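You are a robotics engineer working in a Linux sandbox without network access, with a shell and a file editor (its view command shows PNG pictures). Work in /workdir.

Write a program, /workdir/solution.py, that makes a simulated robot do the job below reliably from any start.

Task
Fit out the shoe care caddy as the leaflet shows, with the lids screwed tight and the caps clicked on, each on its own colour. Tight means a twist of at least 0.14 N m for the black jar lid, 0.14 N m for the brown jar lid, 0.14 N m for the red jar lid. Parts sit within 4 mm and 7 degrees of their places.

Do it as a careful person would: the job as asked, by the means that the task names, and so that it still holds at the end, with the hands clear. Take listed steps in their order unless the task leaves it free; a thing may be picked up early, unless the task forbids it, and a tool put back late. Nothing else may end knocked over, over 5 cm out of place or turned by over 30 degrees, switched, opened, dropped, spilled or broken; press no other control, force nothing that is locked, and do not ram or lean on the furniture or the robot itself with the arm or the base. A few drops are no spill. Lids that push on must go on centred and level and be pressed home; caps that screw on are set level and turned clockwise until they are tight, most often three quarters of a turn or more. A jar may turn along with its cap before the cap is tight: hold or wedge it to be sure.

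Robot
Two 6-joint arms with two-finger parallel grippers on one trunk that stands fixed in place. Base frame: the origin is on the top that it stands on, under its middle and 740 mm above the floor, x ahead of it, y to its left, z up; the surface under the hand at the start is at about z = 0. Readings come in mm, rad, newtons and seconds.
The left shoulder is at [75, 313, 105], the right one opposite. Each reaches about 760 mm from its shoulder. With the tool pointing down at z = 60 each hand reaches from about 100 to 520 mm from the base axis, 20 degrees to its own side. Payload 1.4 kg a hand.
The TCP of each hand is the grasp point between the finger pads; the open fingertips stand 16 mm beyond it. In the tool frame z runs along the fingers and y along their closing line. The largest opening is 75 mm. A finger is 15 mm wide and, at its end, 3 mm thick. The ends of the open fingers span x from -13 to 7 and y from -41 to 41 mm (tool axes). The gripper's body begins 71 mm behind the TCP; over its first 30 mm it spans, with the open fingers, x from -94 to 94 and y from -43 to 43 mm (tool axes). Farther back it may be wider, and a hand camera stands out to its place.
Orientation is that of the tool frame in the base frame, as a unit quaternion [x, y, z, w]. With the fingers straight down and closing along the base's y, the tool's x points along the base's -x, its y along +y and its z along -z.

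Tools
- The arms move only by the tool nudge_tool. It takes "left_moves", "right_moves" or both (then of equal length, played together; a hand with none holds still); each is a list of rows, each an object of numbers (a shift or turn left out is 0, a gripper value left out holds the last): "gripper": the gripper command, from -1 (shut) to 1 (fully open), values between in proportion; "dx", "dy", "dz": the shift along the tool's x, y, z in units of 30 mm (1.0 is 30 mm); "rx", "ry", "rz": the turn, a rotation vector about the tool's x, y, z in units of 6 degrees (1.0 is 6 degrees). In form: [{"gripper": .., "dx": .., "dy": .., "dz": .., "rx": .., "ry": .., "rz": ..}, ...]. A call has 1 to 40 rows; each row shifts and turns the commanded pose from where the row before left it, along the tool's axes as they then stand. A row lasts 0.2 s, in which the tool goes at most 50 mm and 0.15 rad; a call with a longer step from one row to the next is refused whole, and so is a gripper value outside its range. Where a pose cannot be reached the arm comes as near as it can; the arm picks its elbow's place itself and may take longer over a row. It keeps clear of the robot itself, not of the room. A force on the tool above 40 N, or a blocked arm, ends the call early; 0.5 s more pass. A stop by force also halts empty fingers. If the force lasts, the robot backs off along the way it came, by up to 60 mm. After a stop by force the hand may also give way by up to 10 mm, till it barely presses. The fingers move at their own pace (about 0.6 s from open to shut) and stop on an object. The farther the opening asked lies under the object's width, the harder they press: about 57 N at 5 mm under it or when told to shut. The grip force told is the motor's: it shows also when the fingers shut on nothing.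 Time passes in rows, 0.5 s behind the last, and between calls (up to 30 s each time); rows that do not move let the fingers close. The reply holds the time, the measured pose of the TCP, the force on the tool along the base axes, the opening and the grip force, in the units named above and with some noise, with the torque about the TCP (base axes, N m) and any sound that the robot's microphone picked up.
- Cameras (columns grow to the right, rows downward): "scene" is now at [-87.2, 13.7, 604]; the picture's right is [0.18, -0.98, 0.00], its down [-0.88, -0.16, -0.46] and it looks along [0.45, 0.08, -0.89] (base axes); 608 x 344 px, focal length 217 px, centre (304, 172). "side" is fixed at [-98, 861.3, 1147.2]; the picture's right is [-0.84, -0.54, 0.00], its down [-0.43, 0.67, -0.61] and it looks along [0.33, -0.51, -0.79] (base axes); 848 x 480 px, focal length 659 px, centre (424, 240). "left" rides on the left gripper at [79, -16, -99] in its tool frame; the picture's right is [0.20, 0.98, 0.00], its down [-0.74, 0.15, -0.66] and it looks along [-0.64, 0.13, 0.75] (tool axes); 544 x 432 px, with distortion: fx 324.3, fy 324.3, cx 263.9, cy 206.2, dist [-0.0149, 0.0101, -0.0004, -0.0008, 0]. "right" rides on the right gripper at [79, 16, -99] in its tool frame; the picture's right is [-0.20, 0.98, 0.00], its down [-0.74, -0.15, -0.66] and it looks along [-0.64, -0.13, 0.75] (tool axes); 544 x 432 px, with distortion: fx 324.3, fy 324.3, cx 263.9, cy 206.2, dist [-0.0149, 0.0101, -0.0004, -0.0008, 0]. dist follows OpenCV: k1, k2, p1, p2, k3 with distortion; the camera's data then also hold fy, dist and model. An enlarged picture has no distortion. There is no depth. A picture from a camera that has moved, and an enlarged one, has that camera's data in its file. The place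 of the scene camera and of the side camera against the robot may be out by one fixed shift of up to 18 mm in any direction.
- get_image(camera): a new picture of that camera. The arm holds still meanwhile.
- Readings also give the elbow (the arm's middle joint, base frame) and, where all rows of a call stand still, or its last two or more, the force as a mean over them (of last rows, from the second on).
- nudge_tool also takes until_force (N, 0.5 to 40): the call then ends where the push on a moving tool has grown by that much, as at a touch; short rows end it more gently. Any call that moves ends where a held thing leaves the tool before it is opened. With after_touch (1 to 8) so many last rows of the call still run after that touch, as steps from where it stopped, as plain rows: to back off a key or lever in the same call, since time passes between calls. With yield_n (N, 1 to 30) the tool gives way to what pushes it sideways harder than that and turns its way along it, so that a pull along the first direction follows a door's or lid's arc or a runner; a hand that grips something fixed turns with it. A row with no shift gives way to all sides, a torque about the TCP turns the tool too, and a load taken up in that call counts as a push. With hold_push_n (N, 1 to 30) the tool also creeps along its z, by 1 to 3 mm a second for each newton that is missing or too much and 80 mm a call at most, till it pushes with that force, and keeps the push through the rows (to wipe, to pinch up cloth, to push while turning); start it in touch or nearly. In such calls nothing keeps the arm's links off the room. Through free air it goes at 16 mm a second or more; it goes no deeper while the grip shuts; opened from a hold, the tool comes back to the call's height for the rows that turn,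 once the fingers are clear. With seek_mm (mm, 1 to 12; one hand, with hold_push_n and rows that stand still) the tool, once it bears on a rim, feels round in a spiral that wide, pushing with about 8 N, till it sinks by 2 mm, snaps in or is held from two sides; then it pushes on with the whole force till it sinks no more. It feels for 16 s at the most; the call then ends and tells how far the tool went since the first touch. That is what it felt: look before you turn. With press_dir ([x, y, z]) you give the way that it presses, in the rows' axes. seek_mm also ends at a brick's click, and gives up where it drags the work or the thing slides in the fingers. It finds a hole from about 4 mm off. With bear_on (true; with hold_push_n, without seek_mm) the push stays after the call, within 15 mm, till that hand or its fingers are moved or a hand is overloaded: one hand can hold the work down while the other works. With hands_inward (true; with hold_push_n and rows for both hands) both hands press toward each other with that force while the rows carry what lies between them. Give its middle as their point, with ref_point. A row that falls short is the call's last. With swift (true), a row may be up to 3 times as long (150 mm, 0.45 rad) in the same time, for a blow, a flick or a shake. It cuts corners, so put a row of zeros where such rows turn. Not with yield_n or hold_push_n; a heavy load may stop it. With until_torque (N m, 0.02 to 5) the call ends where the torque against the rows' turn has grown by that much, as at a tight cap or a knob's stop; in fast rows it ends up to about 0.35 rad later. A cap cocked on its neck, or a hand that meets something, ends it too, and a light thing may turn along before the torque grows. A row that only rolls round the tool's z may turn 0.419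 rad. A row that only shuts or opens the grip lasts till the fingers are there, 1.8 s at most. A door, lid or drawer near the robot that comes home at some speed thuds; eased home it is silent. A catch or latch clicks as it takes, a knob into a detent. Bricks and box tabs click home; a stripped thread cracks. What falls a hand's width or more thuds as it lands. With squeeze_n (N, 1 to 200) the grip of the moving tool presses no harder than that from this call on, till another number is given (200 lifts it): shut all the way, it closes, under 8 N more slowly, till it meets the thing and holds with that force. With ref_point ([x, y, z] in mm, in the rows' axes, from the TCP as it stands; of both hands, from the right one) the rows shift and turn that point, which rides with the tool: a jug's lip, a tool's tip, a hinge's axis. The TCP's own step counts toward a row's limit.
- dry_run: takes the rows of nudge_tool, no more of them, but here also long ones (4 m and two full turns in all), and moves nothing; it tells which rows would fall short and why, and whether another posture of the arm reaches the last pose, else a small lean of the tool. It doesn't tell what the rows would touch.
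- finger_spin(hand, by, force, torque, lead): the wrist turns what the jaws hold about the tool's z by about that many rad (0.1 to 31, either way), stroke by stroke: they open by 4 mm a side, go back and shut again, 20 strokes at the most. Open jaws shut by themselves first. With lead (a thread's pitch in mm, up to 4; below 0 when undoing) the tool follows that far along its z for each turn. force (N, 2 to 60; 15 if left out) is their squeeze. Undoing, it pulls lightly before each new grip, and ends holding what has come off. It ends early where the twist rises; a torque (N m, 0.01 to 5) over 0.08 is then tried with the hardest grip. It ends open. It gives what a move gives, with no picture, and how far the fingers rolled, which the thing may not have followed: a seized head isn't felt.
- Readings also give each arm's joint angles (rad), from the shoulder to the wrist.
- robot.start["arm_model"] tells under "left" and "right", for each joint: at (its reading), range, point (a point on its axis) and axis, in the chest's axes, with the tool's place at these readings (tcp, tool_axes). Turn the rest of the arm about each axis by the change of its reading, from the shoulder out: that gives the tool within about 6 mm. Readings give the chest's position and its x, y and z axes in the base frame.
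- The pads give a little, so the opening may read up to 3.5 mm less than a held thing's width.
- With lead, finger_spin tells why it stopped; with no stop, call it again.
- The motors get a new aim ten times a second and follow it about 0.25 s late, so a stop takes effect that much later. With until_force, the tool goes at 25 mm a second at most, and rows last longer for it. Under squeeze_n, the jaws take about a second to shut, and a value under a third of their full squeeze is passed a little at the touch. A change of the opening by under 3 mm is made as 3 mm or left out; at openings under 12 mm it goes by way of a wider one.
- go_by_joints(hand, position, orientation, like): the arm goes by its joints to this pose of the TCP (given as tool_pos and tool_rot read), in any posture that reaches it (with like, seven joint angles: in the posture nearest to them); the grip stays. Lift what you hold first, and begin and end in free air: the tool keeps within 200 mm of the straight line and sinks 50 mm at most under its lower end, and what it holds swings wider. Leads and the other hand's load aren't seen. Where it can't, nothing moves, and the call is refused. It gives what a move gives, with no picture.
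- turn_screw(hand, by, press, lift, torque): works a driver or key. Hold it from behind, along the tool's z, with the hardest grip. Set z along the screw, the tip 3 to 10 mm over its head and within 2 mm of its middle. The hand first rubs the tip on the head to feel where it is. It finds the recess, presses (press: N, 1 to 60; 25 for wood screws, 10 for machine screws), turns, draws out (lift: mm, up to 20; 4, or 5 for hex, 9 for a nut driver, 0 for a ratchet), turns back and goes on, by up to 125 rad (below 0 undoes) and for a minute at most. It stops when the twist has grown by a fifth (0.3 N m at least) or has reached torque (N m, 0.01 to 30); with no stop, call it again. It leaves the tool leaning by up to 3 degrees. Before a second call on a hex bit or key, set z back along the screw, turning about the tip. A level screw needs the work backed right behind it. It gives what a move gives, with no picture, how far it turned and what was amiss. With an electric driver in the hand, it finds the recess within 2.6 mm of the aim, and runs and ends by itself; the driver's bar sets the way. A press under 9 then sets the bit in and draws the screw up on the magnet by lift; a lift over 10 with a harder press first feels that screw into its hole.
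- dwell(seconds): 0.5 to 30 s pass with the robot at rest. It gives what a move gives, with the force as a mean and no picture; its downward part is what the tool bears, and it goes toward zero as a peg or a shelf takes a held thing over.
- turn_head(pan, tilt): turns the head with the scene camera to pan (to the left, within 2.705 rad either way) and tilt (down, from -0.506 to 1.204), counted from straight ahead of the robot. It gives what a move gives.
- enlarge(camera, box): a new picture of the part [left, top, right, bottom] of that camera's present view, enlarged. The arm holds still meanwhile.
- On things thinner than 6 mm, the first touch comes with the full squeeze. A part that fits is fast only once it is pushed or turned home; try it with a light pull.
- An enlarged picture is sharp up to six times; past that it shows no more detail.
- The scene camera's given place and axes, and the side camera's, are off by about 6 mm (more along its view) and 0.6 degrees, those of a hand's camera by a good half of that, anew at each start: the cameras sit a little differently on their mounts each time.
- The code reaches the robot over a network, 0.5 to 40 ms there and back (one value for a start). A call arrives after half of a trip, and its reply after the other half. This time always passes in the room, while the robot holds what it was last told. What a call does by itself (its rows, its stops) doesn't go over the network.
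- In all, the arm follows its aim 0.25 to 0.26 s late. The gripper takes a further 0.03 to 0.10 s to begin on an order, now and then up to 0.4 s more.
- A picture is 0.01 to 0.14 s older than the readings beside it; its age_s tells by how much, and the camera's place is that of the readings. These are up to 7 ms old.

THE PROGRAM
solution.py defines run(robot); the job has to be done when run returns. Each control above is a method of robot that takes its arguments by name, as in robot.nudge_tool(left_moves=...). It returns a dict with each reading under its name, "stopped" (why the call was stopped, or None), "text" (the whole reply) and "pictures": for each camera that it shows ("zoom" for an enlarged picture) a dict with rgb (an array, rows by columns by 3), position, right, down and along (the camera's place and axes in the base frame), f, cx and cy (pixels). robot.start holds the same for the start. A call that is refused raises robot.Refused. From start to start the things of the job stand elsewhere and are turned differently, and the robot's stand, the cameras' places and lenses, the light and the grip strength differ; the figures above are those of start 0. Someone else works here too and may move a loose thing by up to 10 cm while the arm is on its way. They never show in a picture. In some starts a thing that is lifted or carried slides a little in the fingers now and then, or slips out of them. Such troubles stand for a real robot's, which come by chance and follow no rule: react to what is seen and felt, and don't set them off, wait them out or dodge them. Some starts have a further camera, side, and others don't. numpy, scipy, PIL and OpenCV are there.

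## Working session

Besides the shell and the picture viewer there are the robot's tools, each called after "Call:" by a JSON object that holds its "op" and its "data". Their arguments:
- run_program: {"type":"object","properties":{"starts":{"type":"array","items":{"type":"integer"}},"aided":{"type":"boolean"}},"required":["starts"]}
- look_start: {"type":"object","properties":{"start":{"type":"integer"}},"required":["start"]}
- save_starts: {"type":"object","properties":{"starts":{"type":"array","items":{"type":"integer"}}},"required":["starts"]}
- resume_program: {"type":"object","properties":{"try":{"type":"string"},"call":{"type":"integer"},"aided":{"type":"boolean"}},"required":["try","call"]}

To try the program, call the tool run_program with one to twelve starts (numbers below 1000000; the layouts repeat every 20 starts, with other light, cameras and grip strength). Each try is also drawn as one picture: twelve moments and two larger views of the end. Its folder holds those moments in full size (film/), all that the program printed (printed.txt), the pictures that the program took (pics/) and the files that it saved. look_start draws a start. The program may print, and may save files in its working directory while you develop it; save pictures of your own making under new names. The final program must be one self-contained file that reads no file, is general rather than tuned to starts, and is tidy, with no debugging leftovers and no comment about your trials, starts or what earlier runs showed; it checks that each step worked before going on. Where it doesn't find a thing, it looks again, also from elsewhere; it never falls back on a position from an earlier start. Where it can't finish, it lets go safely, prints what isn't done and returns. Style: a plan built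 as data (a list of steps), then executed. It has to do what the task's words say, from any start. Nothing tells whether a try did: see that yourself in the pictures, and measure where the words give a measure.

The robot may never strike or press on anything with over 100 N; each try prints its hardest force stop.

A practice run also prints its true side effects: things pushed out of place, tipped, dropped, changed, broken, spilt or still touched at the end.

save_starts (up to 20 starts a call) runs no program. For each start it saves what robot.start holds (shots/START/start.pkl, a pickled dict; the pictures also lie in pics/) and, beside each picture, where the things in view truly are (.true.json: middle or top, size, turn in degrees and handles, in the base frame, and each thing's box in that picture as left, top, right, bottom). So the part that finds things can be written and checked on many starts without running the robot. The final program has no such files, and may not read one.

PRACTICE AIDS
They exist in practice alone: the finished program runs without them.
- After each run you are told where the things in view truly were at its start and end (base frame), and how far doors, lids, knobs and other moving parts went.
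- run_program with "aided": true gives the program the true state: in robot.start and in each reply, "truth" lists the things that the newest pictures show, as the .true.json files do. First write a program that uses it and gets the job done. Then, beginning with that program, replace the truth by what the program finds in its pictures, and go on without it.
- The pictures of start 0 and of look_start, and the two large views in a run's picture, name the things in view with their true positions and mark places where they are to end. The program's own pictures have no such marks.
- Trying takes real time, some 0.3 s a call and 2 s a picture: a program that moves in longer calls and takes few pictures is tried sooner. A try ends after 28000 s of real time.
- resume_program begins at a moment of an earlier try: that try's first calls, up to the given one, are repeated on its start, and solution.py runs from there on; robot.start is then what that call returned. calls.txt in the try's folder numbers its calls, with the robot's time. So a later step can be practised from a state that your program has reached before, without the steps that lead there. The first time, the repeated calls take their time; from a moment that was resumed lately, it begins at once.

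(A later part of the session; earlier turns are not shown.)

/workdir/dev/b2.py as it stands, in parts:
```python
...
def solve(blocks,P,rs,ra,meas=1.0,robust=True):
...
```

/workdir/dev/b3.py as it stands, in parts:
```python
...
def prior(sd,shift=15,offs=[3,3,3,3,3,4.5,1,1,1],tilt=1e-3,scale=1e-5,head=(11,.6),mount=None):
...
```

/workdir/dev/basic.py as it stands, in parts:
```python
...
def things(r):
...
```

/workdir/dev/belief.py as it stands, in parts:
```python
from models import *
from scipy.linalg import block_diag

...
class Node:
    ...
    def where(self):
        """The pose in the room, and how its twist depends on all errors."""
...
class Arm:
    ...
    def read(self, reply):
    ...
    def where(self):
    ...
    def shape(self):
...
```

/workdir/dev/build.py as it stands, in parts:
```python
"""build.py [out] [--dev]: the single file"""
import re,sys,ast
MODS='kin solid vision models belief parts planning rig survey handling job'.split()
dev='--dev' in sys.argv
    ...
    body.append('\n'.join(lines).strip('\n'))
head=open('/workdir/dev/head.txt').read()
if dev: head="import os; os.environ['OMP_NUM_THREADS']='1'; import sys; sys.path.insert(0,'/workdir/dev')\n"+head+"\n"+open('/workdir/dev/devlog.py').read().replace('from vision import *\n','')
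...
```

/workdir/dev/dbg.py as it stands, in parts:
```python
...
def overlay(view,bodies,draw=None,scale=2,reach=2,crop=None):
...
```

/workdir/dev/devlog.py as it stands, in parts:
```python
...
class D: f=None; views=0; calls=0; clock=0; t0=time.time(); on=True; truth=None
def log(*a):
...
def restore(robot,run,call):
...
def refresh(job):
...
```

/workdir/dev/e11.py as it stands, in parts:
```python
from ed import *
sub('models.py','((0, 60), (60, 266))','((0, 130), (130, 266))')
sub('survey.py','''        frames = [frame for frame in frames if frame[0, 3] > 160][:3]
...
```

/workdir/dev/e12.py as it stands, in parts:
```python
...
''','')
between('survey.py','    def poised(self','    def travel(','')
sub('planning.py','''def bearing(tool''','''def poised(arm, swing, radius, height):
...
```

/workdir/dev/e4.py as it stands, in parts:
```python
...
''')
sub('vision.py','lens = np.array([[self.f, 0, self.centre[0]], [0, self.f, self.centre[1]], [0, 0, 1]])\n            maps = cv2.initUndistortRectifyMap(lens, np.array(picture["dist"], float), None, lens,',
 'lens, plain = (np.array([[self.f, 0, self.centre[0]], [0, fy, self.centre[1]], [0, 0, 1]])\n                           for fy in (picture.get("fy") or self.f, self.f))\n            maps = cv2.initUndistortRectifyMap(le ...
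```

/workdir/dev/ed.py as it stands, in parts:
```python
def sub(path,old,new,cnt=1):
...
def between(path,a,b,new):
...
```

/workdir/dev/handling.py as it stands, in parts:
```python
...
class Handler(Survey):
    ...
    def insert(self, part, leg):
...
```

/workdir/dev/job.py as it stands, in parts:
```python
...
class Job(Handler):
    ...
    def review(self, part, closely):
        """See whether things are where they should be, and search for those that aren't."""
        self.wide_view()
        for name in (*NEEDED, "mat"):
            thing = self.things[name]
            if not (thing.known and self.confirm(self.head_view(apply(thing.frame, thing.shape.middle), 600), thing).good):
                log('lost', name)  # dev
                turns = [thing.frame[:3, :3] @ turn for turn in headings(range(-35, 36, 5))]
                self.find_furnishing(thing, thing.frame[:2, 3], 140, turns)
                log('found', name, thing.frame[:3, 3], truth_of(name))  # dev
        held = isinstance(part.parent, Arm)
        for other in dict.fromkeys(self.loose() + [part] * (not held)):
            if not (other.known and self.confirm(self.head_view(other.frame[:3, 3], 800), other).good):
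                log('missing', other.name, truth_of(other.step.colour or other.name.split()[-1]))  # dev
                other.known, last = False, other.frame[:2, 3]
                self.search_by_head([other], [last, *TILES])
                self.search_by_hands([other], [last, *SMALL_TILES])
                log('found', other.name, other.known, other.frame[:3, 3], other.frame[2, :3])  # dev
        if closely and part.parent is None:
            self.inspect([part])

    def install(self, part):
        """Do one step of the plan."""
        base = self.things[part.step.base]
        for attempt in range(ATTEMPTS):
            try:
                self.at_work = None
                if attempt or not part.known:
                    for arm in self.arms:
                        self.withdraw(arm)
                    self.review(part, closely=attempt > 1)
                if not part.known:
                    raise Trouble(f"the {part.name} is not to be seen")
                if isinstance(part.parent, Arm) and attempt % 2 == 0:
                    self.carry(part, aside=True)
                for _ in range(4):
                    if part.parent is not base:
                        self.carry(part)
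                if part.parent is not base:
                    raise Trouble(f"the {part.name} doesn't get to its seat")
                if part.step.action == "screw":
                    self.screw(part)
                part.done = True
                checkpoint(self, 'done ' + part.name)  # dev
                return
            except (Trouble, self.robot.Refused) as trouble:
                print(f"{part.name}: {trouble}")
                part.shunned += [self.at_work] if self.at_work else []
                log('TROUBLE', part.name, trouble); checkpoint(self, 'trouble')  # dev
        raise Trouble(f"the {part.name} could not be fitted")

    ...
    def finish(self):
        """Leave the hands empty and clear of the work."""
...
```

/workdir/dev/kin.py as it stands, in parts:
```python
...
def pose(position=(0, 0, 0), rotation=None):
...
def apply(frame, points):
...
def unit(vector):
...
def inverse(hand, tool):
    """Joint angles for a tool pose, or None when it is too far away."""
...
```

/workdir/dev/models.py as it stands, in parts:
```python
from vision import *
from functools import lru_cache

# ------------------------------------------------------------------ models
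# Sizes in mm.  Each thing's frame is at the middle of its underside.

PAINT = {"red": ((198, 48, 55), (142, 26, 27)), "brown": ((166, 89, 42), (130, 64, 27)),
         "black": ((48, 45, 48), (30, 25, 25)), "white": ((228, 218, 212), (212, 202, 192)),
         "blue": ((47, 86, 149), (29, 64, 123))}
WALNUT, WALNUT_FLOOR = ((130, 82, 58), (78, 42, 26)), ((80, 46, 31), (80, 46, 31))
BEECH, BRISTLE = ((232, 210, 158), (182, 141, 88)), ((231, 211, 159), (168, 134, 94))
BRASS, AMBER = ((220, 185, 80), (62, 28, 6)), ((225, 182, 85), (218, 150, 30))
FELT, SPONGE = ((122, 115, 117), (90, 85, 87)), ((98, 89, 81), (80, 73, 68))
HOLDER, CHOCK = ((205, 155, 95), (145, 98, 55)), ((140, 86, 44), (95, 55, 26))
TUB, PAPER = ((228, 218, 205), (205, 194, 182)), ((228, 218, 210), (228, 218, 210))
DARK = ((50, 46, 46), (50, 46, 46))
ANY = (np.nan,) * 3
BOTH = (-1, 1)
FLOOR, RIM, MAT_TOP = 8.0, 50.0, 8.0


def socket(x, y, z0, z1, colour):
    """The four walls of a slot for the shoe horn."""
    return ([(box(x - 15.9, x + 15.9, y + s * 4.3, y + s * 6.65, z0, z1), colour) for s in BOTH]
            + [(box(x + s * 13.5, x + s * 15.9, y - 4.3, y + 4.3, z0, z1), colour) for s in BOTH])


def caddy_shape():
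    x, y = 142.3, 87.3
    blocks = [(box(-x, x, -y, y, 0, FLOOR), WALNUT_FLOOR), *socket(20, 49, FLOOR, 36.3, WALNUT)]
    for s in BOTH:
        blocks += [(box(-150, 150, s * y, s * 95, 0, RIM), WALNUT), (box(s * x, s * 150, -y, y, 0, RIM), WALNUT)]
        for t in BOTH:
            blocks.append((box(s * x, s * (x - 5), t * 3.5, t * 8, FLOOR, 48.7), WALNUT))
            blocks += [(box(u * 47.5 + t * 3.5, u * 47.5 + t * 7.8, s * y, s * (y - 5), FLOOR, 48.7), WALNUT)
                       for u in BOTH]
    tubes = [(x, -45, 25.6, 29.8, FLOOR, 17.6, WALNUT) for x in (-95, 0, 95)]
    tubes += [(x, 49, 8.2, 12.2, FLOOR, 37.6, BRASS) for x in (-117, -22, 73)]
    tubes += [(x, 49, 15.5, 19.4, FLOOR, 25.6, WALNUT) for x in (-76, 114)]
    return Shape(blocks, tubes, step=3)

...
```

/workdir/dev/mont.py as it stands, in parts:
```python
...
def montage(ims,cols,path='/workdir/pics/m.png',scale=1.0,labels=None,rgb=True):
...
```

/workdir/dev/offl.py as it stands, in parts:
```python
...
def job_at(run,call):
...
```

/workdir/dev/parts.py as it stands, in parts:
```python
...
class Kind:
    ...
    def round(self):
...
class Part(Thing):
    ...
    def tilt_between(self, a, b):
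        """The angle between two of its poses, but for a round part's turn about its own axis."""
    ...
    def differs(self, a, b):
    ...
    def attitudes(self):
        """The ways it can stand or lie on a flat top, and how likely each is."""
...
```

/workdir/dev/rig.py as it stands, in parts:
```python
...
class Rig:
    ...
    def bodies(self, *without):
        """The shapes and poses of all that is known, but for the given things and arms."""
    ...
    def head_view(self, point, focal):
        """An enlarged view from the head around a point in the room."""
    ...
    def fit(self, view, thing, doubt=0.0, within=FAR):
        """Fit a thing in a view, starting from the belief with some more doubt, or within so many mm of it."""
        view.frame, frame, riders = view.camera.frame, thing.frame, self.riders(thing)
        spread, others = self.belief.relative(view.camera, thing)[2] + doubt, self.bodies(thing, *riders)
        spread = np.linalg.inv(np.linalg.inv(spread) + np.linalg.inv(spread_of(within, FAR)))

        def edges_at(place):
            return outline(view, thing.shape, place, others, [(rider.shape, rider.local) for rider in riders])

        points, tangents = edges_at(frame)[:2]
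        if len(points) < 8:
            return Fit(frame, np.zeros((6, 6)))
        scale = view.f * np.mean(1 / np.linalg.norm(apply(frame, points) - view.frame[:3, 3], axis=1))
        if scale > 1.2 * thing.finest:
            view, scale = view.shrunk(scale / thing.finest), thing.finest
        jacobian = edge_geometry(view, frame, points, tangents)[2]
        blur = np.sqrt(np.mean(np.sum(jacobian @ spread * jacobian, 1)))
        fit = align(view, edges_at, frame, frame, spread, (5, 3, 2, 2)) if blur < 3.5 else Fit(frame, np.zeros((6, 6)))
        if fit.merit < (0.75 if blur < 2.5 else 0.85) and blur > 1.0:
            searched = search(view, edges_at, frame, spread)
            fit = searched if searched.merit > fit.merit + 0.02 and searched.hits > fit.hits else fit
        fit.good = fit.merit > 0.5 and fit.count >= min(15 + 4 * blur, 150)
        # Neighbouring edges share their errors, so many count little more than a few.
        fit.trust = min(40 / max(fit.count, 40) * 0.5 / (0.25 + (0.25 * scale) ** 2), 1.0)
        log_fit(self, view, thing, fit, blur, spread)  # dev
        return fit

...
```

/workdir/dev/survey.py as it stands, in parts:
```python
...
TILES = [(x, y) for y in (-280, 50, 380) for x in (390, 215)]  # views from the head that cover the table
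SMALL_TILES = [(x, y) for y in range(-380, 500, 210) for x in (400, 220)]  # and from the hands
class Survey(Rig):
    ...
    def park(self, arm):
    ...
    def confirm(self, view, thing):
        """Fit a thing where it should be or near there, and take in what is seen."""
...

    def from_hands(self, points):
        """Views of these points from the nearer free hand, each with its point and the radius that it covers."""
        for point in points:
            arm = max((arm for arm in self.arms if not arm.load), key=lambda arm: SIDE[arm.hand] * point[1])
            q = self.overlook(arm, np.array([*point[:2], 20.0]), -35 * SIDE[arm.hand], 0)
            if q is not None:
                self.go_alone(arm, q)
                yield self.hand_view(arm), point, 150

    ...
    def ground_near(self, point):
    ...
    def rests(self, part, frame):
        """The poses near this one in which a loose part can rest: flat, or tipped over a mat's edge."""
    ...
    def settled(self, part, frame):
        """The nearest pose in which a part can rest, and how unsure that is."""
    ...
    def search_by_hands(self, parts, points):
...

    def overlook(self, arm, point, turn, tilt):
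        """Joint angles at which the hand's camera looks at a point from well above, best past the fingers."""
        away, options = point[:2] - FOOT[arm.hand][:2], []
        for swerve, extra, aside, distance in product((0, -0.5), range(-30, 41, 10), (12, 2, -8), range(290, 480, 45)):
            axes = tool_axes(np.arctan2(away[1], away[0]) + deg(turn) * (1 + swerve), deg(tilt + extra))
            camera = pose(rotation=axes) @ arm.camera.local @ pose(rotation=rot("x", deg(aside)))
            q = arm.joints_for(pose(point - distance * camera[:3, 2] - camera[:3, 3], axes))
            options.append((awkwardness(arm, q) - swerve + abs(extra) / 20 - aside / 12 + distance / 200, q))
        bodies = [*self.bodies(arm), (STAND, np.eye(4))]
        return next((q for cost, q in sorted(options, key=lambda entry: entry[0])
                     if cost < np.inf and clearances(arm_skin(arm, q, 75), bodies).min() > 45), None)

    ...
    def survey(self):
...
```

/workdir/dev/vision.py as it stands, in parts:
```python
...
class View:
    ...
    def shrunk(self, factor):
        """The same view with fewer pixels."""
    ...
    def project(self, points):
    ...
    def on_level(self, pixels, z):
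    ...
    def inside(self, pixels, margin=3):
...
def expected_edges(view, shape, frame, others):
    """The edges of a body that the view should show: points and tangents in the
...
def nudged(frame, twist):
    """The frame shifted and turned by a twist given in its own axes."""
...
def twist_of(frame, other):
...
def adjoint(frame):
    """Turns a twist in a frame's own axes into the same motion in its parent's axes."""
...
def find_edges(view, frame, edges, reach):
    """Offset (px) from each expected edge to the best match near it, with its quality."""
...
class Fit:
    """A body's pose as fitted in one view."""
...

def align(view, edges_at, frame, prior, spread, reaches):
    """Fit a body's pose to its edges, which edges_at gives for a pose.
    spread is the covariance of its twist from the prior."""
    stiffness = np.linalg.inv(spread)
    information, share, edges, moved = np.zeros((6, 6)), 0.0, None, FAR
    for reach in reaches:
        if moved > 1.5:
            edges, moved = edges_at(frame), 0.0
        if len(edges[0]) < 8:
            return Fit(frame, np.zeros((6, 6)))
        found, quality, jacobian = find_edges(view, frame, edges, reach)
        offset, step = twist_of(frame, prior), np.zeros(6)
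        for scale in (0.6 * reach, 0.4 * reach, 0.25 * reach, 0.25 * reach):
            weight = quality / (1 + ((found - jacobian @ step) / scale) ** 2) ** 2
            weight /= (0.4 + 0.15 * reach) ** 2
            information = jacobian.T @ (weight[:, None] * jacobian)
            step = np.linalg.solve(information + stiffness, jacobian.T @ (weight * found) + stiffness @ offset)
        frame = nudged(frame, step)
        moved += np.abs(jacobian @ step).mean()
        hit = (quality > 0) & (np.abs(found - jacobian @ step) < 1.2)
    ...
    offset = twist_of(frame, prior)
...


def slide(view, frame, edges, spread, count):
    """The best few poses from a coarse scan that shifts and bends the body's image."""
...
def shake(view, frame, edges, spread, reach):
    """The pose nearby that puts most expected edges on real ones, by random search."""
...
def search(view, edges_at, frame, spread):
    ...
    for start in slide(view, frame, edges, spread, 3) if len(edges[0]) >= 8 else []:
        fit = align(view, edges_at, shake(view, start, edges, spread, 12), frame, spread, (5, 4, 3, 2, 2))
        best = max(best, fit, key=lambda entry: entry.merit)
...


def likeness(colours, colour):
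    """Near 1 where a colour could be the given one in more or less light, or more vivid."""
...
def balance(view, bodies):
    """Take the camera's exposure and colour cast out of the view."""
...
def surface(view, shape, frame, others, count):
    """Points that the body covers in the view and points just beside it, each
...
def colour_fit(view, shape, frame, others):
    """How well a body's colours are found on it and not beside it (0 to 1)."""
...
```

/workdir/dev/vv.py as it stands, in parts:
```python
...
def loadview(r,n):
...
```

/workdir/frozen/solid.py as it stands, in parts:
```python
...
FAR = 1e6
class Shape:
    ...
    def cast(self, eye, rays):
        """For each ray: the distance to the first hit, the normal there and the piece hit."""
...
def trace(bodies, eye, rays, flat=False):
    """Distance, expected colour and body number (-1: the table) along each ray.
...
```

```bash
cd /workdir/dev && cat > e13.py <<'E'
from ed import *
between('vision.py','def align(view','def slide(','''def align(sights, frame, prior, spread, reaches):
    """Fit a body's pose to its edges.  Each sight is a view with a function that gives the edges
    there for a pose; spread is the covariance of the body's twist from the prior."""
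    stiffness = np.linalg.inv(spread)
    information, share, edges, moved = np.zeros((6, 6)), 0.0, None, FAR
    for reach in reaches:
        if moved > 1.5:
            edges, moved = [(view, edges_at(frame)) for view, edges_at in sights], 0.0
        either = np.concatenate([seen[3] for _, seen in edges])
        if len(either) < 8:
            return Fit(frame, np.zeros((6, 6)))
        found, quality, jacobian = map(np.concatenate, zip(*(
            find_edges(view, frame, seen, reach) for view, seen in edges if len(seen[0]))))
        offset, step = twist_of(frame, prior), np.zeros(6)
        for scale in (0.6 * reach, 0.4 * reach, 0.25 * reach, 0.25 * reach):
            weight = quality / (1 + ((found - jacobian @ step) / scale) ** 2) ** 2
            weight /= (0.4 + 0.15 * reach) ** 2
            information = jacobian.T @ (weight[:, None] * jacobian)
            step = np.linalg.solve(information + stiffness, jacobian.T @ (weight * found) + stiffness @ offset)
        frame = nudged(frame, step)
        moved += np.abs(jacobian @ step).mean()
        hit = (quality > 0) & (np.abs(found - jacobian @ step) < 1.2)
        share = float(hit.sum() / np.where(hit | (either < 2), 1, 0.4).sum())
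    offset = twist_of(frame, prior)
    return Fit(frame, information, share, len(hit), hit.sum(), share - 0.007 * max(offset @ stiffness @ offset - 8, 0))


''')
sub('vision.py','fit = align(view, edges_at, shake(','fit = align([(view, edges_at)], shake(')
sub('rig.py','''        fit = align(view, edges_at, frame, frame, spread, (5, 3, 2, 2)) if blur < 3.5 else Fit(frame, np.zeros((6, 6)))
''','''        fit = align([(view, edges_at)], frame, frame, spread, (5, 3, 2, 2)) if blur < 3.5 else Fit(frame, np.zeros((6, 6)))
''')
open('hunt.py','w').write('''from vision import *
from scipy.cluster.vq import kmeans2

# ------------------------------------------------------------ fallen things
# A thing that has fallen may lean anywhere.  Many poses are tried against the colours of several views.


def traced(bodies, eye, rays):
    """As trace, for a whole picture of rays."""
    pieces = [trace(bodies, eye, some) for some in np.array_split(rays.reshape(-1, 3), 12)]
    depth, colour, _ = map(np.concatenate, zip(*pieces))
    return depth.reshape(rays.shape[:2]), colour.reshape(rays.shape)


class Clues:
    """What each pixel of a view says for or against a shape being there, in front of the known bodies."""

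    def __init__(self, view, shape, bodies, point):
        scale = view.f / np.linalg.norm(point - view.frame[:3, 3])
        self.view, self.coarse = view.shrunk(max(scale / 1.2, 1)), view.shrunk(max(scale / 0.6, 1))
        self.shape, self.bodies, self.eye, seen = shape, bodies, view.frame[:3, 3], self.coarse.soft
        grid = np.stack(np.meshgrid(*map(np.arange, self.coarse.size)), -1)
        self.depth, behind = traced(bodies, self.eye, self.coarse.rays(grid))
        usual = np.max([likeness(seen, np.roll(behind, shift, (0, 1))) for shift in product((-1, 0, 1), repeat=2)], 0)
        tones = [lit * top + (1 - lit) * side for top, side in shape.colours for lit in (0, 0.5, 1)]
        own = np.nan_to_num([likeness(seen, colour) for colour in tones], nan=0.3)
        self.odds = np.nan_to_num(np.log((own + 0.05) / (usual + 0.05))).astype(np.float32)

    def support(self, points, normals, tones):
        """How much the view speaks for each point of the shape's surface."""
        view, rays = self.coarse, self.eye - points
        reach, pixels = np.linalg.norm(rays, axis=-1), view.project(points)
        u, v = np.moveaxis(np.clip(pixels + 0.5, 0, view.size - 1).astype(int), -1, 0)
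        facing = np.maximum(np.einsum("...i,...i->...", rays, normals) / reach, 0)
        return facing * self.odds[tones, v, u] * (view.inside(pixels, 1) & (reach < self.depth[v, u] + 5))

    def edges_at(self, frame):
        return expected_edges(self.view, self.shape, frame, self.bodies)


class Hunt:
    """A search for a shape in any attitude, within some radius of a point on the table."""

    CELL = 3.0

    def __init__(self, shape, bodies, middle, radius):
        self.shape, self.random = shape, np.random.default_rng(0)
        self.middle, self.radius = np.array([*middle[:2], 0.0]), radius
        line = np.arange(-radius - shape.radius, radius + shape.radius, self.CELL)
        rays = unit(np.stack(np.meshgrid(line, line, [-FAR / 10], indexing="ij"), -1)[:, :, 0])
        self.heights = FAR / 10 + traced(bodies, self.middle + FAR / 10 * UP, rays)[0] * rays[..., 2]
        self.corner, hits = self.middle[:2] + line[0], []
        for eye in shape.middle + 9 * shape.radius * unit(self.random.standard_normal((80, 3))):
            rays = unit(shape.middle + shape.radius * self.random.uniform(-1, 1, (300, 3)) - eye)
            depth, normal, piece = shape.cast(eye, rays)
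            hits.append(np.c_[eye + rays * depth[:, None] - shape.middle, 8 * normal, 4 * piece][depth < FAR])
        hits = np.vstack(hits)
        patches, members = kmeans2(hits, hits[::len(hits) // 140], iter=4)
        self.points, self.normals, self.pieces = patches[:, :3], patches[:, 3:6] / 8, np.rint(patches[:, 6] / 4).astype(int)
        self.areas = 4 * np.bincount(members, minlength=len(patches)) / len(hits)

    def airspace(self, points):
        """How far points are over what lies under them."""
        cells = np.clip((points[..., :2] - self.corner) / self.CELL + 0.5, 0, len(self.heights) - 1).astype(int)
        return points[..., 2] - self.heights[cells[..., 0], cells[..., 1]]

    def scores(self, clues, places, axes):
        points, normals = places[:, None] + self.points @ axes.transpose(0, 2, 1), self.normals @ axes.transpose(0, 2, 1)
        tones = 3 * self.pieces + np.rint(2 * np.clip(normals[..., 2], 0, 1)).astype(int)
        air = self.airspace(points)
        toll = 0.1 * np.clip(-air - 3, 0, 12).mean(1) + 0.02 * np.maximum(air.min(1) - 6, 0)
        return np.mean([clue.support(points, normals, tones) for clue in clues], 0) @ self.areas - toll

    def proposals(self, clue, flat, count):
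        """Poses over the pixels that look most like the shape, turned anyhow or in one of the flat ways."""
        view, random = clue.coarse, self.random
        pixels = np.stack(np.meshgrid(*map(np.arange, view.size)), -1).reshape(-1, 2)
        near = np.linalg.norm(view.on_level(pixels, 20) - self.middle, axis=1) < self.radius
        weights = np.maximum(cv2.GaussianBlur(clue.odds.max(0), (0, 0), 2.5).ravel(), 0) ** 3 * near + 1e-9
        pixels = pixels[random.choice(len(pixels), count, p=weights / weights.sum())]
        axes = Rotation.from_quat(random.standard_normal((count, 4))).as_matrix()
        axes[::2] = np.array(flat)[random.integers(len(flat), size=len(axes[::2]))]
        points = self.points @ axes.transpose(0, 2, 1)
        places = view.on_level(pixels, random.uniform(5, 60, (count, 1)))
        places -= 0.7 * points[np.arange(count), random.integers(len(self.points), size=count)]
        return places - np.percentile(self.airspace(places[:, None] + points), 4, axis=1)[:, None] * UP, axes

    def best(self, clues, flat):
        """The poses that the views speak for most, with their scores, the best first."""
        drawn = [self.proposals(clue, flat, 1500) for clue in clues * (6 // len(clues))]
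        scores = np.concatenate([self.scores(clues, *some) for some in drawn])
        places, axes = map(np.concatenate, zip(*drawn))
        levers = np.sqrt(np.mean(np.sum(self.points ** 2, 1, keepdims=True) - self.points ** 2, 0))
        for step, count in zip(np.geomspace(10, 0.8, 24), np.geomspace(400, 24, 24)):
            keep = np.argsort(-scores)[:int(count)]
            scores, places, axes = scores[keep], places[keep], axes[keep]
            for _ in range(12):
                moves = step * self.random.standard_normal((len(keep), 6)) * (self.random.random((len(keep), 6)) < 0.6)
                trial = places + moves[:, :3], axes @ Rotation.from_rotvec(moves[:, 3:] / levers).as_matrix()
                new = self.scores(clues, *trial)
                better = new > scores
                scores[better], places[better], axes[better] = new[better], trial[0][better], trial[1][better]
        return [(scores[k], pose(places[k], axes[k]) @ pose(-self.shape.middle)) for k in np.argsort(-scores)]
''')
sub('hunt.py','from vision import *\n','from vision import *\nfrom itertools import product\n')
sub('models.py','from vision import *','from hunt import *')
sub('freeze','vision.py','vision.py hunt.py')
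sub('build.py','vision models','vision hunt models')
sub('head.txt','from scipy.linalg','from scipy.cluster.vq import kmeans2\nfrom scipy.linalg')
sub('survey.py','''    def overlook(self''','''    def clues(self, view, part, point):
        self.confirm(view, self.ground_near(point))
        view.frame = view.camera.frame
        return Clues(view, part.shape, self.bodies(part), np.array([*point[:2], 20]))

    def hunt(self, part, clues, point, radius):
        """The distinct poses around a point in which these views may show a part, with their scores."""
        flat, found = [axes for attitude, _ in part.attitudes() for axes in attitude * (24 // len(attitude))], []
        for score, frame in Hunt(part.shape, self.bodies(part, *self.arms), point, radius).best(clues, flat):
            found += [(score, frame)] if all(part.differs(frame, other) for _, other in found) else []
        log('   hunt', part.name, [(round(s, 2), apply(f, part.shape.middle).round(), f[2, :3]) for s, f in found[:4]])  # dev
        return found

    def weigh(self, part, clues, frame):
        """Fit a part's edges in several views at once: how well that goes (0 to 1), and where."""
        sights = [(clue.view, clue.edges_at) for clue in clues]
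        middle = adjoint(pose(part.shape.middle))
        frame = align(sights, frame, frame, middle @ part.spread(3, 5) @ middle.T, (8, 6, 5, 4, 3, 3)).frame
        fits = [align([sight], frame, frame, part.spread(0.2, 0.1), (3, 2)) for sight in sights]
        scores = [fit.share * colour_fit(clue.view, part.shape, fit.frame, clue.bodies) for fit, clue in zip(fits, clues)]
        score = np.dot(scores, [fit.count for fit in fits]) / (sum(fit.count for fit in fits) + 15)
        log('   weigh', part.name, round(score, 2), apply(frame, part.shape.middle), frame[2, :3], [(round(f.share, 2), f.count) for f in fits])  # dev
        return score, frame

    def locate(self, part, point):
        """Find out from the head and from two sides how a part lies that is near a point; True if it is there."""
        part.known, point = False, np.array([*point[:2], 20])
        for arm in self.arms:
            self.park(arm)
        clues = [self.clues(self.head_view(point, 750), part, point)]
        for turn, tilt in ((-45, 0), (45, -25)):
            clues += [self.clues(view, part, point) for view, *_ in self.from_hands([point], turn, tilt)]
        found = self.hunt(part, clues, point, 70 + part.shape.radius)
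        frames = [frame for score, frame in found[:5] if score > 0.7 * found[0][0]]
        frames += [rest for frame in frames[:2] for rest in self.rests(part, frame)[:1] if part.tilt_between(rest, frame) < 0.5]
        score, frame = max((self.weigh(part, clues, frame) for frame in frames), key=lambda entry: entry[0], default=(0, None))
        if score > 0.3:
            rest, spread = self.settled(part, frame)
            flat = np.abs(apply(rest, part.skin) - apply(frame, part.skin))[:, 2].mean() < 2.5
            part.put(*(rest, spread) if flat else (frame, part.spread(1.2, 1.5)))
            part.known, part.guesses = True, [(score, np.eye(4))]
            log('   located', part.name, 'flat', flat, round(score, 2))  # dev
        return part.known

    def track_down(self, part, last):
        """Search for a part that is no longer where it was: near there first, and then everywhere."""
        part.known, tried = False, []
        for points in ([last], TILES):
            for arm in self.arms:
                self.park(arm)
            leads = [lead for point in points for lead in self.hunt(
                part, [self.clues(self.head_view([*point[:2], 20], 600), part, point)], point, 260)[:3]]
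            leads.sort(key=lambda lead: -lead[0])
            for score, frame in leads[:6]:
                point = apply(frame, part.shape.middle)
                if score > max(0.15, 0.5 * leads[0][0]) and all(np.linalg.norm(point - other) > 70 for other in tried):
                    tried.append(point)
                    if self.locate(part, point):
                        return
        self.search_by_hands([part], [last, *SMALL_TILES])

    def overlook(self''')
sub('survey.py','def from_hands(self, points):','def from_hands(self, points, turn=-35, tilt=0):')
sub('survey.py','-35 * SIDE[arm.hand], 0)','turn * SIDE[arm.hand], tilt)')
between('job.py',"                other.known, last = False","    def install(",'''                self.track_down(other, apply(other.frame, other.shape.middle))
                log('found', other.name, other.known, apply(other.frame, other.shape.middle), other.frame[2, :3])  # dev
            elif closely and other is part and part.parent is None:
                if not self.locate(part, apply(part.frame, part.shape.middle)):
                    self.track_down(part, apply(part.frame, part.shape.middle))

''')
E
python e13.py && cat > /workdir/solution.py <<'E'
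import os; os.environ['OMP_NUM_THREADS']='1'
import sys; sys.path.insert(0,'/workdir/dev')
from job import *
def run(robot):
    s=refresh(restore(robot,'039_start10',92))
    for a in s.arms: a.read(robot.start); a.aimed=a.reading
    s.install(s.things['handle panel']); s.finish()
E
cat > h7.py <<'E'
from offl import *
import time
s=job_at(sys.argv[1],int(sys.argv[2])); part=s.things[sys.argv[3]]; devlog.D.on=False
import survey; survey.log=print
cl=[]
for n in eval(sys.argv[4]):
    v,p,fits=loadview(sys.argv[1],n); part.known=False
    B=s.bodies(part,*s.arms)+[b for a in s.arms for b in a.bodies(inverse(a.hand,p['arms'][a.hand][2]),p['arms'][a.hand][1])]
    balance(v,B); pt=np.array(eval(sys.argv[5]),float); t=time.time()
    cl.append(Clues(v,part.shape,B,pt)); print('clues',time.time()-t)
t=time.time(); F=s.hunt(part,cl,pt,260 if len(cl)==1 else 70+part.shape.radius); print('hunt',time.time()-t)
W=[s.weigh(part,cl,f) for _,f in F[:4]]; fr=max(W,key=lambda e:e[0])[1]; ims=[]
for c in cl:
    c.view.rgb=c.view.soft.clip(0,255).astype(np.uint8)
    ims.append(cv2.resize(overlay(c.view,[(part.shape,fr)]+c.bodies,[0],scale=2),(608,400)))
    o=c.odds.max(0); ims.append(cv2.resize(np.stack([o*120,o*0,-o*120],-1).clip(0,255).astype(np.uint8),(608,400)))
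montage(ims,2)
E
grep -n -A12 "slipped out" ../runs/039_start10/log.txt | grep -E "view|missing" | head -8; grep -A60 "slipped out" ../runs/039_start10/log.txt | grep -E "^view|missing" | head -12|cut -c1-150;  grep -A60 "slipped out" ../runs/039_start15/log.txt | grep -E "^view|missing" | head -12 | cut -c1-150
```

```text
493-view 44 #96 cam=[-78.72  -5.62 620.15] f=263 cpu=81 wall=572
494-view 45 #97 cam=[-78.72  -5.62 620.15] f=600 cpu=81 wall=573
496-view 46 #98 cam=[-78.69  -5.61 620.14] f=600 cpu=82 wall=575
499-view 47 #99 cam=[-78.67  -5.91 620.13] f=600 cpu=82 wall=577
view 44 #96 cam=[-78.72  -5.62 620.15] f=263 cpu=81 wall=572
view 45 #97 cam=[-78.72  -5.62 620.15] f=600 cpu=81 wall=573
view 46 #98 cam=[-78.69  -5.61 620.14] f=600 cpu=82 wall=575
view 47 #99 cam=[-78.67  -5.91 620.13] f=600 cpu=82 wall=577
missing handle panel [355.0, 436.0, 25.0] y-118 t90
view 48 #100 cam=[-78.63  -5.86 620.23] f=650 cpu=82 wall=578
view 49 #101 cam=[-78.63  -5.86 620.23] f=650 cpu=82 wall=579
view 50 #102 cam=[-78.63  -5.86 620.23] f=650 cpu=82 wall=580
view 51 #103 cam=[-78.63  -5.86 620.23] f=650 cpu=82 wall=581
view 52 #104 cam=[-78.63  -5.86 620.23] f=650 cpu=82 wall=582
view 53 #105 cam=[-78.63  -5.86 620.23] f=650 cpu=83 wall=582
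view 54 #106 cam=[-78.63  -5.86 620.23] f=650 cpu=83 wall=583
view 197 #698 cam=[-91.58   0.87 627.82] f=256 cpu=252 wall=2512
view 198 #699 cam=[-91.58   0.87 627.82] f=600 cpu=252 wall=2513
view 199 #700 cam=[-91.59   0.86 627.82] f=600 cpu=253 wall=2515
view 200 #701 cam=[-91.58   0.71 627.87] f=600 cpu=253 wall=2516
missing red dauber [161.0, 118.0, 31.0] y-112 t0 [161.0, 118.0, 50.0] y113 t0
view 201 #702 cam=[-91.53   0.7  627.91] f=650 cpu=253 wall=2517
view 202 #703 cam=[-91.53   0.7  627.91] f=650 cpu=253 wall=2518
view 203 #704 cam=[-91.53   0.7  627.91] f=650 cpu=253 wall=2519
view 204 #705 cam=[-91.53   0.7  627.91] f=650 cpu=253 wall=2519
view 205 #706 cam=[-91.53   0.7  627.91] f=650 cpu=253 wall=2520
view 206 #707 cam=[-91.53   0.7  627.91] f=650 cpu=253 wall=2521
view 207 #708 cam=[-91.53   0.7  627.91] f=650 cpu=253 wall=2522
```

```bash
cd /workdir/dev && export OMP_NUM_THREADS=1; python h7.py 039_start10 92 "handle panel" "[48]" "(387,322,20)" 2>&1 | cut -c1-330; cp ../pics/m.png ../pics/m1.png; python h7.py 039_start15 694 "red dauber" "[201]" "(283,179,20)" 2>&1 | cut -c1-330; python -c "
import cv2,numpy as np
a=cv2.imread('/workdir/pics/m1.png');b=cv2.imread('/workdir/pics/m.png');cv2.imwrite('/workdir/pics/m.png',np.vstack([a,b]))"
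```

```text
clues 2.024981737136841
   hunt handle panel [(np.float64(2.22), array([354., 446.,  21.]), array([ 0.14, -0.99, -0.08])), (np.float64(2.09), array([345., 439.,  41.]), array([ 0.23, -0.97, -0.03])), (np.float64(2.05), array([347., 437.,  25.]), array([ 0.23, -0.96, -0.17])), (np.float64(2.01), array([339., 431.,  37.]), array([ 0.17, -0.97, -0.18]))]
hunt 2.901618242263794
   weigh handle panel 0.78 [346.31 442.91  26.67] [ 0. -1. -0.] [(0.87, 378)]
   weigh handle panel 0.58 [339.02 437.51  40.19] [ 0.11 -0.99  0.05] [(0.68, 379)]
   weigh handle panel 0.64 [340.58 435.2   32.26] [ 0.03 -1.    0.02] [(0.75, 378)]
   weigh handle panel 0.81 [341.29 437.44  33.48] [-0.   -1.    0.01] [(0.91, 378)]
clues 0.9132609367370605
   hunt red dauber [(np.float64(2.26), array([306., 196.,  47.]), array([-0.66,  0.56,  0.51])), (np.float64(2.24), array([314., 199.,  37.]), array([-0.44,  0.71,  0.55])), (np.float64(2.14), array([315., 202.,  36.]), array([-0.44,  0.75,  0.49])), (np.float64(2.02), array([325., 203.,  23.]), array([-0.87,  0.21,  0.44]))]
hunt 1.910667896270752
   weigh red dauber 0.43 [308.93 197.84  47.94] [-0.62  0.56  0.56] [(0.66, 156)]
   weigh red dauber 0.44 [313.43 198.8   36.34] [-0.44  0.69  0.57] [(0.67, 141)]
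   weigh red dauber 0.47 [314.18 199.76  34.84] [-0.4   0.73  0.56] [(0.7, 141)]
   weigh red dauber 0.46 [323.65 202.84  22.2 ] [-0.79  0.23  0.57] [(0.72, 109)]
```

View /workdir/pics/m.png

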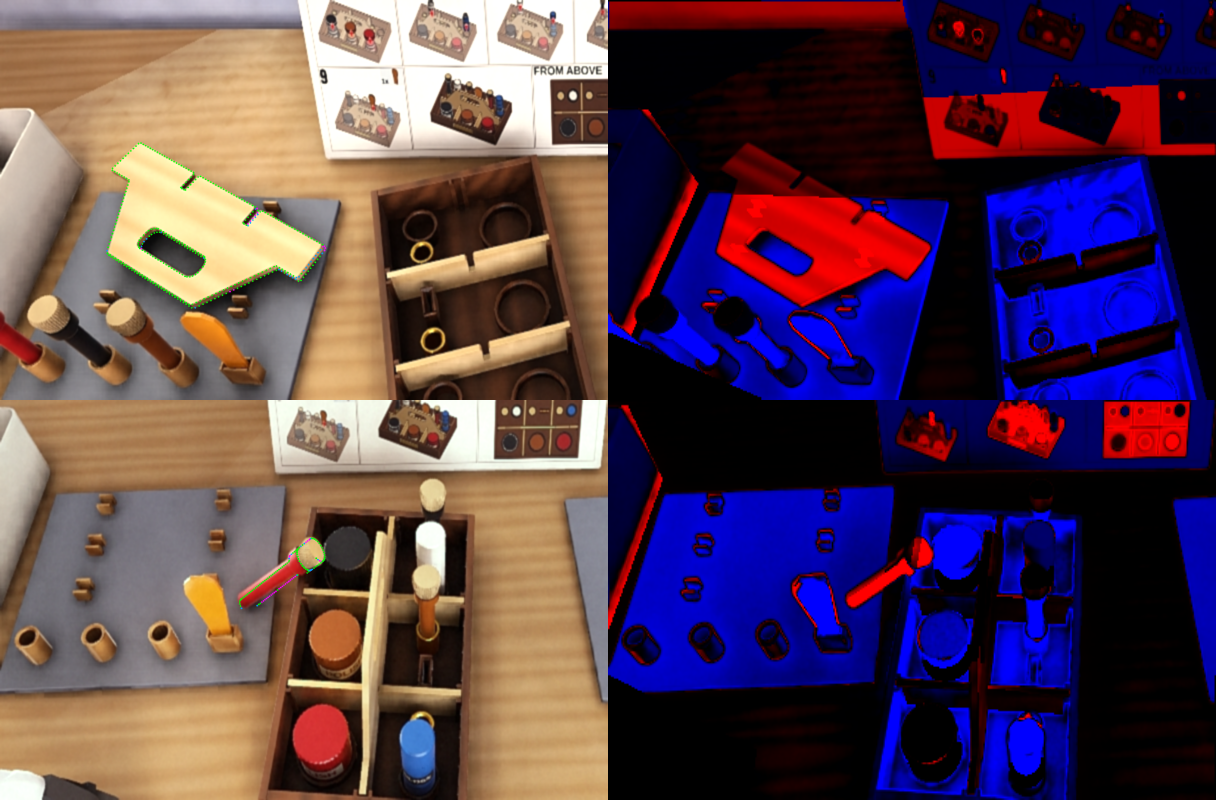

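Call:
{"op": "resume_program", "data": {"try": "039_start10", "call": 92, "aided": true}}

```text
start 10: the program ran to its end; ended at 310 s after 62 calls; force stops 0; side effects: none; picture: runs/041_start10/film.png
truly, at the start (base frame, mm): shoe care caddy middle [265.0, 105.0, 25.0], turned 14.0 degrees; slotted divider middle [338.0, 434.0, 29.0], turned -92.0 degrees; slotted divider middle [283.0, 436.0, 29.0], turned -92.0 degrees; handle panel middle [393.0, 431.0, 66.0], turned -92.0 degrees; black dauber middle [217.0, 474.0, 64.0], turned -92.0 degrees; brown dauber middle [214.0, 404.0, 64.0], turned -92.0 degrees; red dauber middle [220.0, 544.0, 64.0], turned -92.0 degrees; shoe horn middle [212.0, 339.0, 64.0], turned -92.0 degrees; black polish jar middle [331.0, -116.0, 31.0], turned 126.0 degrees; brown polish jar middle [292.0, -191.0, 31.0], turned -91.0 degrees; red polish jar middle [291.0, -274.0, 31.0], turned -91.0 degrees; white cleaner bottle middle [409.0, -206.0, 55.0], turned 118.0 degrees; blue gloss bottle middle [351.0, -212.0, 55.0], turned -1.0 degrees; black jar lid middle [183.0, -171.0, 16.0], turned -18.0 degrees; brown jar lid middle [177.0, -293.0, 14.0], turned -8.0 degrees; red jar lid middle [180.0, -85.0, 14.0], turned 90.0 degrees
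truly, at the end (base frame, mm): shoe care caddy middle [265.0, 105.0, 25.0], turned 14.0 degrees; slotted divider middle [220.0, 93.0, 29.0], turned 104.0 degrees; slotted divider middle [311.0, 116.0, 29.0], turned 104.0 degrees; handle panel middle [265.0, 105.0, 66.0], turned 14.0 degrees; black dauber middle [217.0, 474.0, 64.0], turned -92.0 degrees; brown dauber middle [214.0, 404.0, 64.0], turned -92.0 degrees; red dauber middle [220.0, 544.0, 64.0], turned -92.0 degrees; shoe horn middle [212.0, 339.0, 64.0], turned -92.0 degrees; black polish jar middle [331.0, -116.0, 31.0], turned 126.0 degrees; brown polish jar middle [292.0, -191.0, 31.0], turned -91.0 degrees; red polish jar middle [291.0, -274.0, 31.0], turned -91.0 degrees; white cleaner bottle middle [409.0, -206.0, 55.0], turned 118.0 degrees; blue gloss bottle middle [351.0, -212.0, 55.0], turned -1.0 degrees; black jar lid middle [183.0, -171.0, 16.0], turned -18.0 degrees; brown jar lid middle [177.0, -293.0, 14.0], turned -8.0 degrees; red jar lid middle [180.0, -85.0, 14.0], turned 90.0 degrees
there is no free way for the right arm
```

```bash
cd /workdir/dev; W=200 ./lg $(ls ../runs | tail -1) | sed -E 's/np.float64//g; s/array//g' | grep -v "^view" | head -70
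```

```text
 fit v1 left: share 0.76 n 127 blur 8.1 d [0.67 2.39 -2.33] [-0.17 0.1 0.06] chi 1.4
#0 t=0.0 l n=29 tool=[25.14 698.48 240.] F=[-0.6 -0.7 0.] M=[0. -0.05 -0.01] w=74.9 ff=0.0 
 fit v2 right: share 0.94 n 128 blur 8.1 d [2.86 -1.25 -3.77] [0.08 -0.01 0.24] chi 1.4
#0 t=0.0 r n=28 tool=[25.14 -698.48 240.] F=[0.2 0.2 -0.2] M=[-0.02 0.01 0.] w=74.9 ff=0.1 
 fit v4 rack: share 0.70 n 128 blur 10.6 d [-13.92 8.1 -12.43] [-0.12 -0.16 1.36] chi 1.9
 fit v4 rack: share 0.69 n 211 blur 10.6 d [-0.67 0.54 -12.81] [0.01 -0.19 0.05] chi 1.3
 fit v4 rack: share 0.68 n 99 blur 10.7 d [2.65 7.14 -11.89] [-0.11 -0.2 -3.4] chi 1.6
 fit v4 rack: share 0.65 n 182 blur 10.6 d [-0.66 1.35 -13.05] [-0.12 -0.16 -0.2] chi 1.3
 fit v4 rack: share 0.60 n 275 blur 10.5 d [-16.99 -4.94 -8.34] [-0.33 -0.57 6.21] chi 2.6
 fit v4 rack: share 0.74 n 125 blur 10.6 d [-4.74 3.69 -12.62] [-0.13 -0.19 0.22] chi 1.4
furnishing rack [(0.56, ([453., 447.])), (0.54, ([453., 447.])), (0.47, ([452., 446.]))]
 fit v4 rack: share 0.71 n 210 blur 10.6 d [-0.09 0.02 -13.01] [-0.04 -0.16 0.01] chi 1.3
 fit v5 caddy: share 0.51 n 1611 blur 8.4 d [1.97 5.55 -2.58] [-0.01 0.07 2.55] chi 1.7
 fit v5 caddy: share 0.51 n 1611 blur 8.4 d [0.01 -0. -2.59] [-0.01 0.07 -0.] chi 1.5
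 fit v5 caddy: share 0.51 n 1611 blur 8.5 d [1.97 37.57 -2.59] [0.03 0.08 2.55] chi 3.5
 fit v5 caddy: share 0.51 n 1611 blur 8.4 d [0.02 -0.01 -2.59] [-0.01 0.07 -0.01] chi 1.5
 fit v5 caddy: share 0.87 n 1594 blur 8.5 d [-14.18 -24.33 -2.41] [0.09 0.12 12.48] chi 4.3
 fit v5 caddy: share 0.87 n 1533 blur 8.4 d [-0.25 -0.03 -2.68] [0.12 0.14 0.] chi 2.0
 fit v5 caddy: share 0.87 n 1531 blur 8.5 d [-2.43 -5.55 -2.66] [0.12 0.14 2.48] chi 2.1
 fit v5 caddy: share 0.87 n 1533 blur 8.4 d [-0.01 0. -2.67] [0.12 0.14 -0.] chi 2.0
 fit v5 caddy: share 0.87 n 1530 blur 8.5 d [-2.44 -37.57 -2.7] [0.08 0.14 2.49] chi 3.8
 fit v5 caddy: share 0.87 n 1531 blur 8.4 d [0.01 0.02 -2.68] [0.12 0.14 -0.] chi 2.0
 fit v5 caddy: share 0.50 n 1550 blur 8.5 d [14.58 24.53 -2.78] [-0.01 -0.18 12.5] chi 4.2
 fit v5 caddy: share 0.51 n 1611 blur 8.4 d [-0.65 -0.05 -2.58] [-0.01 0.07 0.05] chi 1.5
furnishing caddy [(0.39, ([344., 66.])), (0.39, ([344., 66.])), (0.7, ([344., 66.])), (0.7, ([344., 66.])), (0.7, ([344., 66.])), (0.39, ([344., 66.]))]
 fit v5 caddy: share 0.87 n 1533 blur 8.4 d [0. 0. -2.67] [0.13 0.14 0.] chi 2.0
 fit v6 mat: share 0.74 n 250 blur 7.7 d [-9.03 2.8 2.07] [-0.23 -0.24 0.89] chi 2.1
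 fit v6 mat: share 0.74 n 250 blur 7.8 d [0.01 0. 2.07] [-0.23 -0.24 -0.01] chi 1.8
 fit v6 mat: share 0.75 n 251 blur 7.8 d [-2.79 -12.91 2.03] [-0.25 -0.23 -7.1] chi 2.7
 fit v6 mat: share 0.75 n 249 blur 7.8 d [-0.06 -0.02 2.07] [-0.23 -0.23 -0.02] chi 1.8
 fit v6 mat: share 0.76 n 244 blur 7.8 d [-1.48 2.64 2.14] [-0.21 -0.26 8.88] chi 2.9
 fit v6 mat: share 0.74 n 250 blur 7.8 d [0.08 -0.02 2.07] [-0.23 -0.24 -0.01] chi 1.8
furnishing mat [(0.44, ([353., -195.])), (0.44, ([353., -195.])), (0.44, ([353., -195.]))]
 fit v6 mat: share 0.75 n 249 blur 7.8 d [0.01 0. 2.07] [-0.23 -0.24 0.] chi 1.8
 fit v7 low tub: share 0.69 n 252 blur 8.0 d [-4.63 6.33 -0.91] [0.1 -0.14 0.02] chi 1.3
 fit v7 low tub: share 0.69 n 252 blur 8.0 d [-0.02 0.02 -0.87] [0.1 -0.14 -0.] chi 1.1
 fit v7 low tub: share 0.69 n 252 blur 7.8 d [5.33 13.71 -0.91] [0.09 -0.15 -7.98] chi 2.6
 fit v7 low tub: share 0.69 n 254 blur 8.0 d [-0.11 0.07 -0.76] [0.09 -0.13 -0.02] chi 1.0
 fit v7 low tub: share 0.69 n 252 blur 7.7 d [5.9 -19.92 -0.61] [0.06 -0.11 -15.99] chi 4.4
 fit v7 low tub: share 0.69 n 252 blur 8.0 d [0.18 -0.13 -0.87] [0.1 -0.14 0.] chi 1.1
furnishing low tub [(0.3, ([375., -426.])), (0.3, ([375., -426.])), (0.29, ([375., -426.]))]
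 fit v7 low tub: share 0.69 n 252 blur 8.0 d [-0. 0. -0.87] [0.1 -0.14 0.] chi 1.1
 fit v8 high tub: share 0.58 n 128 blur 7.8 d [-24.6 -4.76 -0.59] [-0.03 0.03 -6.23] chi 2.7
 fit v8 high tub: share 0.52 n 143 blur 7.6 d [-0.61 -0.5 -0.04] [-0. -0. -0.04] chi 0.1
 fit v8 high tub: share 0.57 n 129 blur 7.9 d [-26.38 -9.81 -0.81] [-0.04 0.05 -12.2] chi 3.9
 fit v8 high tub: share 0.47 n 159 blur 7.6 d [-0.81 -0.72 -0.05] [-0. -0. -0.07] chi 0.1
 fit v8 high tub: share 0.58 n 128 blur 7.7 d [-24.2 0.5 -0.38] [-0.02 0.01 -0.25] chi 2.0
 fit v8 high tub: share 0.47 n 158 blur 7.6 d [-0.39 -0.32 -0.03] [-0. -0. -0.01] chi 0.1
furnishing high tub [(0.32, ([361., 710.])), (0.29, ([361., 710.])), (0.29, ([361., 710.]))]
 fit v8 high tub: share 0.53 n 139 blur 7.6 d [-0.02 -0.02 -0.02] [-0. -0. -0.] chi 0.0
 fit v9 leaflet: share 1.00 n 100 blur 6.8 d [-35.58 1. 0.07] [0.01 0.04 -6.45] chi 3.2
 fit v9 leaflet: share 1.00 n 95 blur 7.7 d [-0.1 0.01 0.1] [0.01 -0. -0.03] chi 0.1
 fit v9 leaflet: share 0.41 n 127 blur 6.8 d [-2.98 14.04 0.02] [0. 0. 0.73] chi 1.1
 fit v9 leaflet: share 0.80 n 89 blur 6.8 d [-62.44 2.6 -0.26] [-0.02 0.09 -0.04] chi 4.9
 fit v9 leaflet: share 1.00 n 102 blur 6.6 d [-68.18 -3.61 0.04] [0.01 0.08 -6.44] chi 5.6
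 fit v9 leaflet: share 1.00 n 94 blur 7.7 d [-0.19 0.02 0.1] [0.01 -0. -0.05] chi 0.1
furnishing leaflet [(0.61, ([538., 117.])), (0.43, ([541., 184.])), (0.61, ([538., 117.]))]
 fit v9 leaflet: share 1.00 n 96 blur 7.7 d [0.16 -0.05 0.1] [0.01 -0. 0.07] chi 0.1
 fit v10 black jar: share 0.97 n 221 blur 4.8 d [-1.56 1.89 -0.23] [0.02 0. 0.02] chi 0.6
 fit v10 black jar: share 0.97 n 221 blur 4.8 d [-0.02 0.01 -0.21] [0.02 0.01 -0.] chi 0.3
 spot black jar 0.65 [352.42 -110.11 7.79] [-0. 0. 1.]
 fit v10 black jar: share 0.97 n 221 blur 4.8 d [-0. 0.01 -0.21] [0.02 0.01 -0.] chi 0.3
 fit v10 brown jar: share 0.95 n 218 blur 4.8 d [-4.45 2.13 -0.33] [0.01 0.01 -0.] chi 1.0
 fit v10 brown jar: share 0.95 n 218 blur 4.8 d [-0.06 0.03 -0.26] [0.01 0.01 -0.] chi 0.4
 spot brown jar 0.62 [353.49 -193.85 7.74] [-0. 0. 1.]
 fit v10 brown jar: share 0.43 n 218 blur 5.4 d [-2.49 5.99 -0.02] [0. 0.01 0.04] chi 1.1
 fit v10 brown jar: share 0.43 n 218 blur 5.4 d [-0.11 0.08 0.12] [-0. 0.02 0.] chi 0.1
 spot brown jar 0.22 [255.4 -265.93 8.12] [-0. -0. 1.]
 fit v10 brown jar: share 0.95 n 218 blur 4.8 d [-0.01 0.01 -0.26] [0.01 0.01 -0.] chi 0.4
 fit v10 red jar: share 0.89 n 218 blur 4.7 d [-3.9 0.31 -0.08] [0.01 0.02 -0.03] chi 0.7
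```

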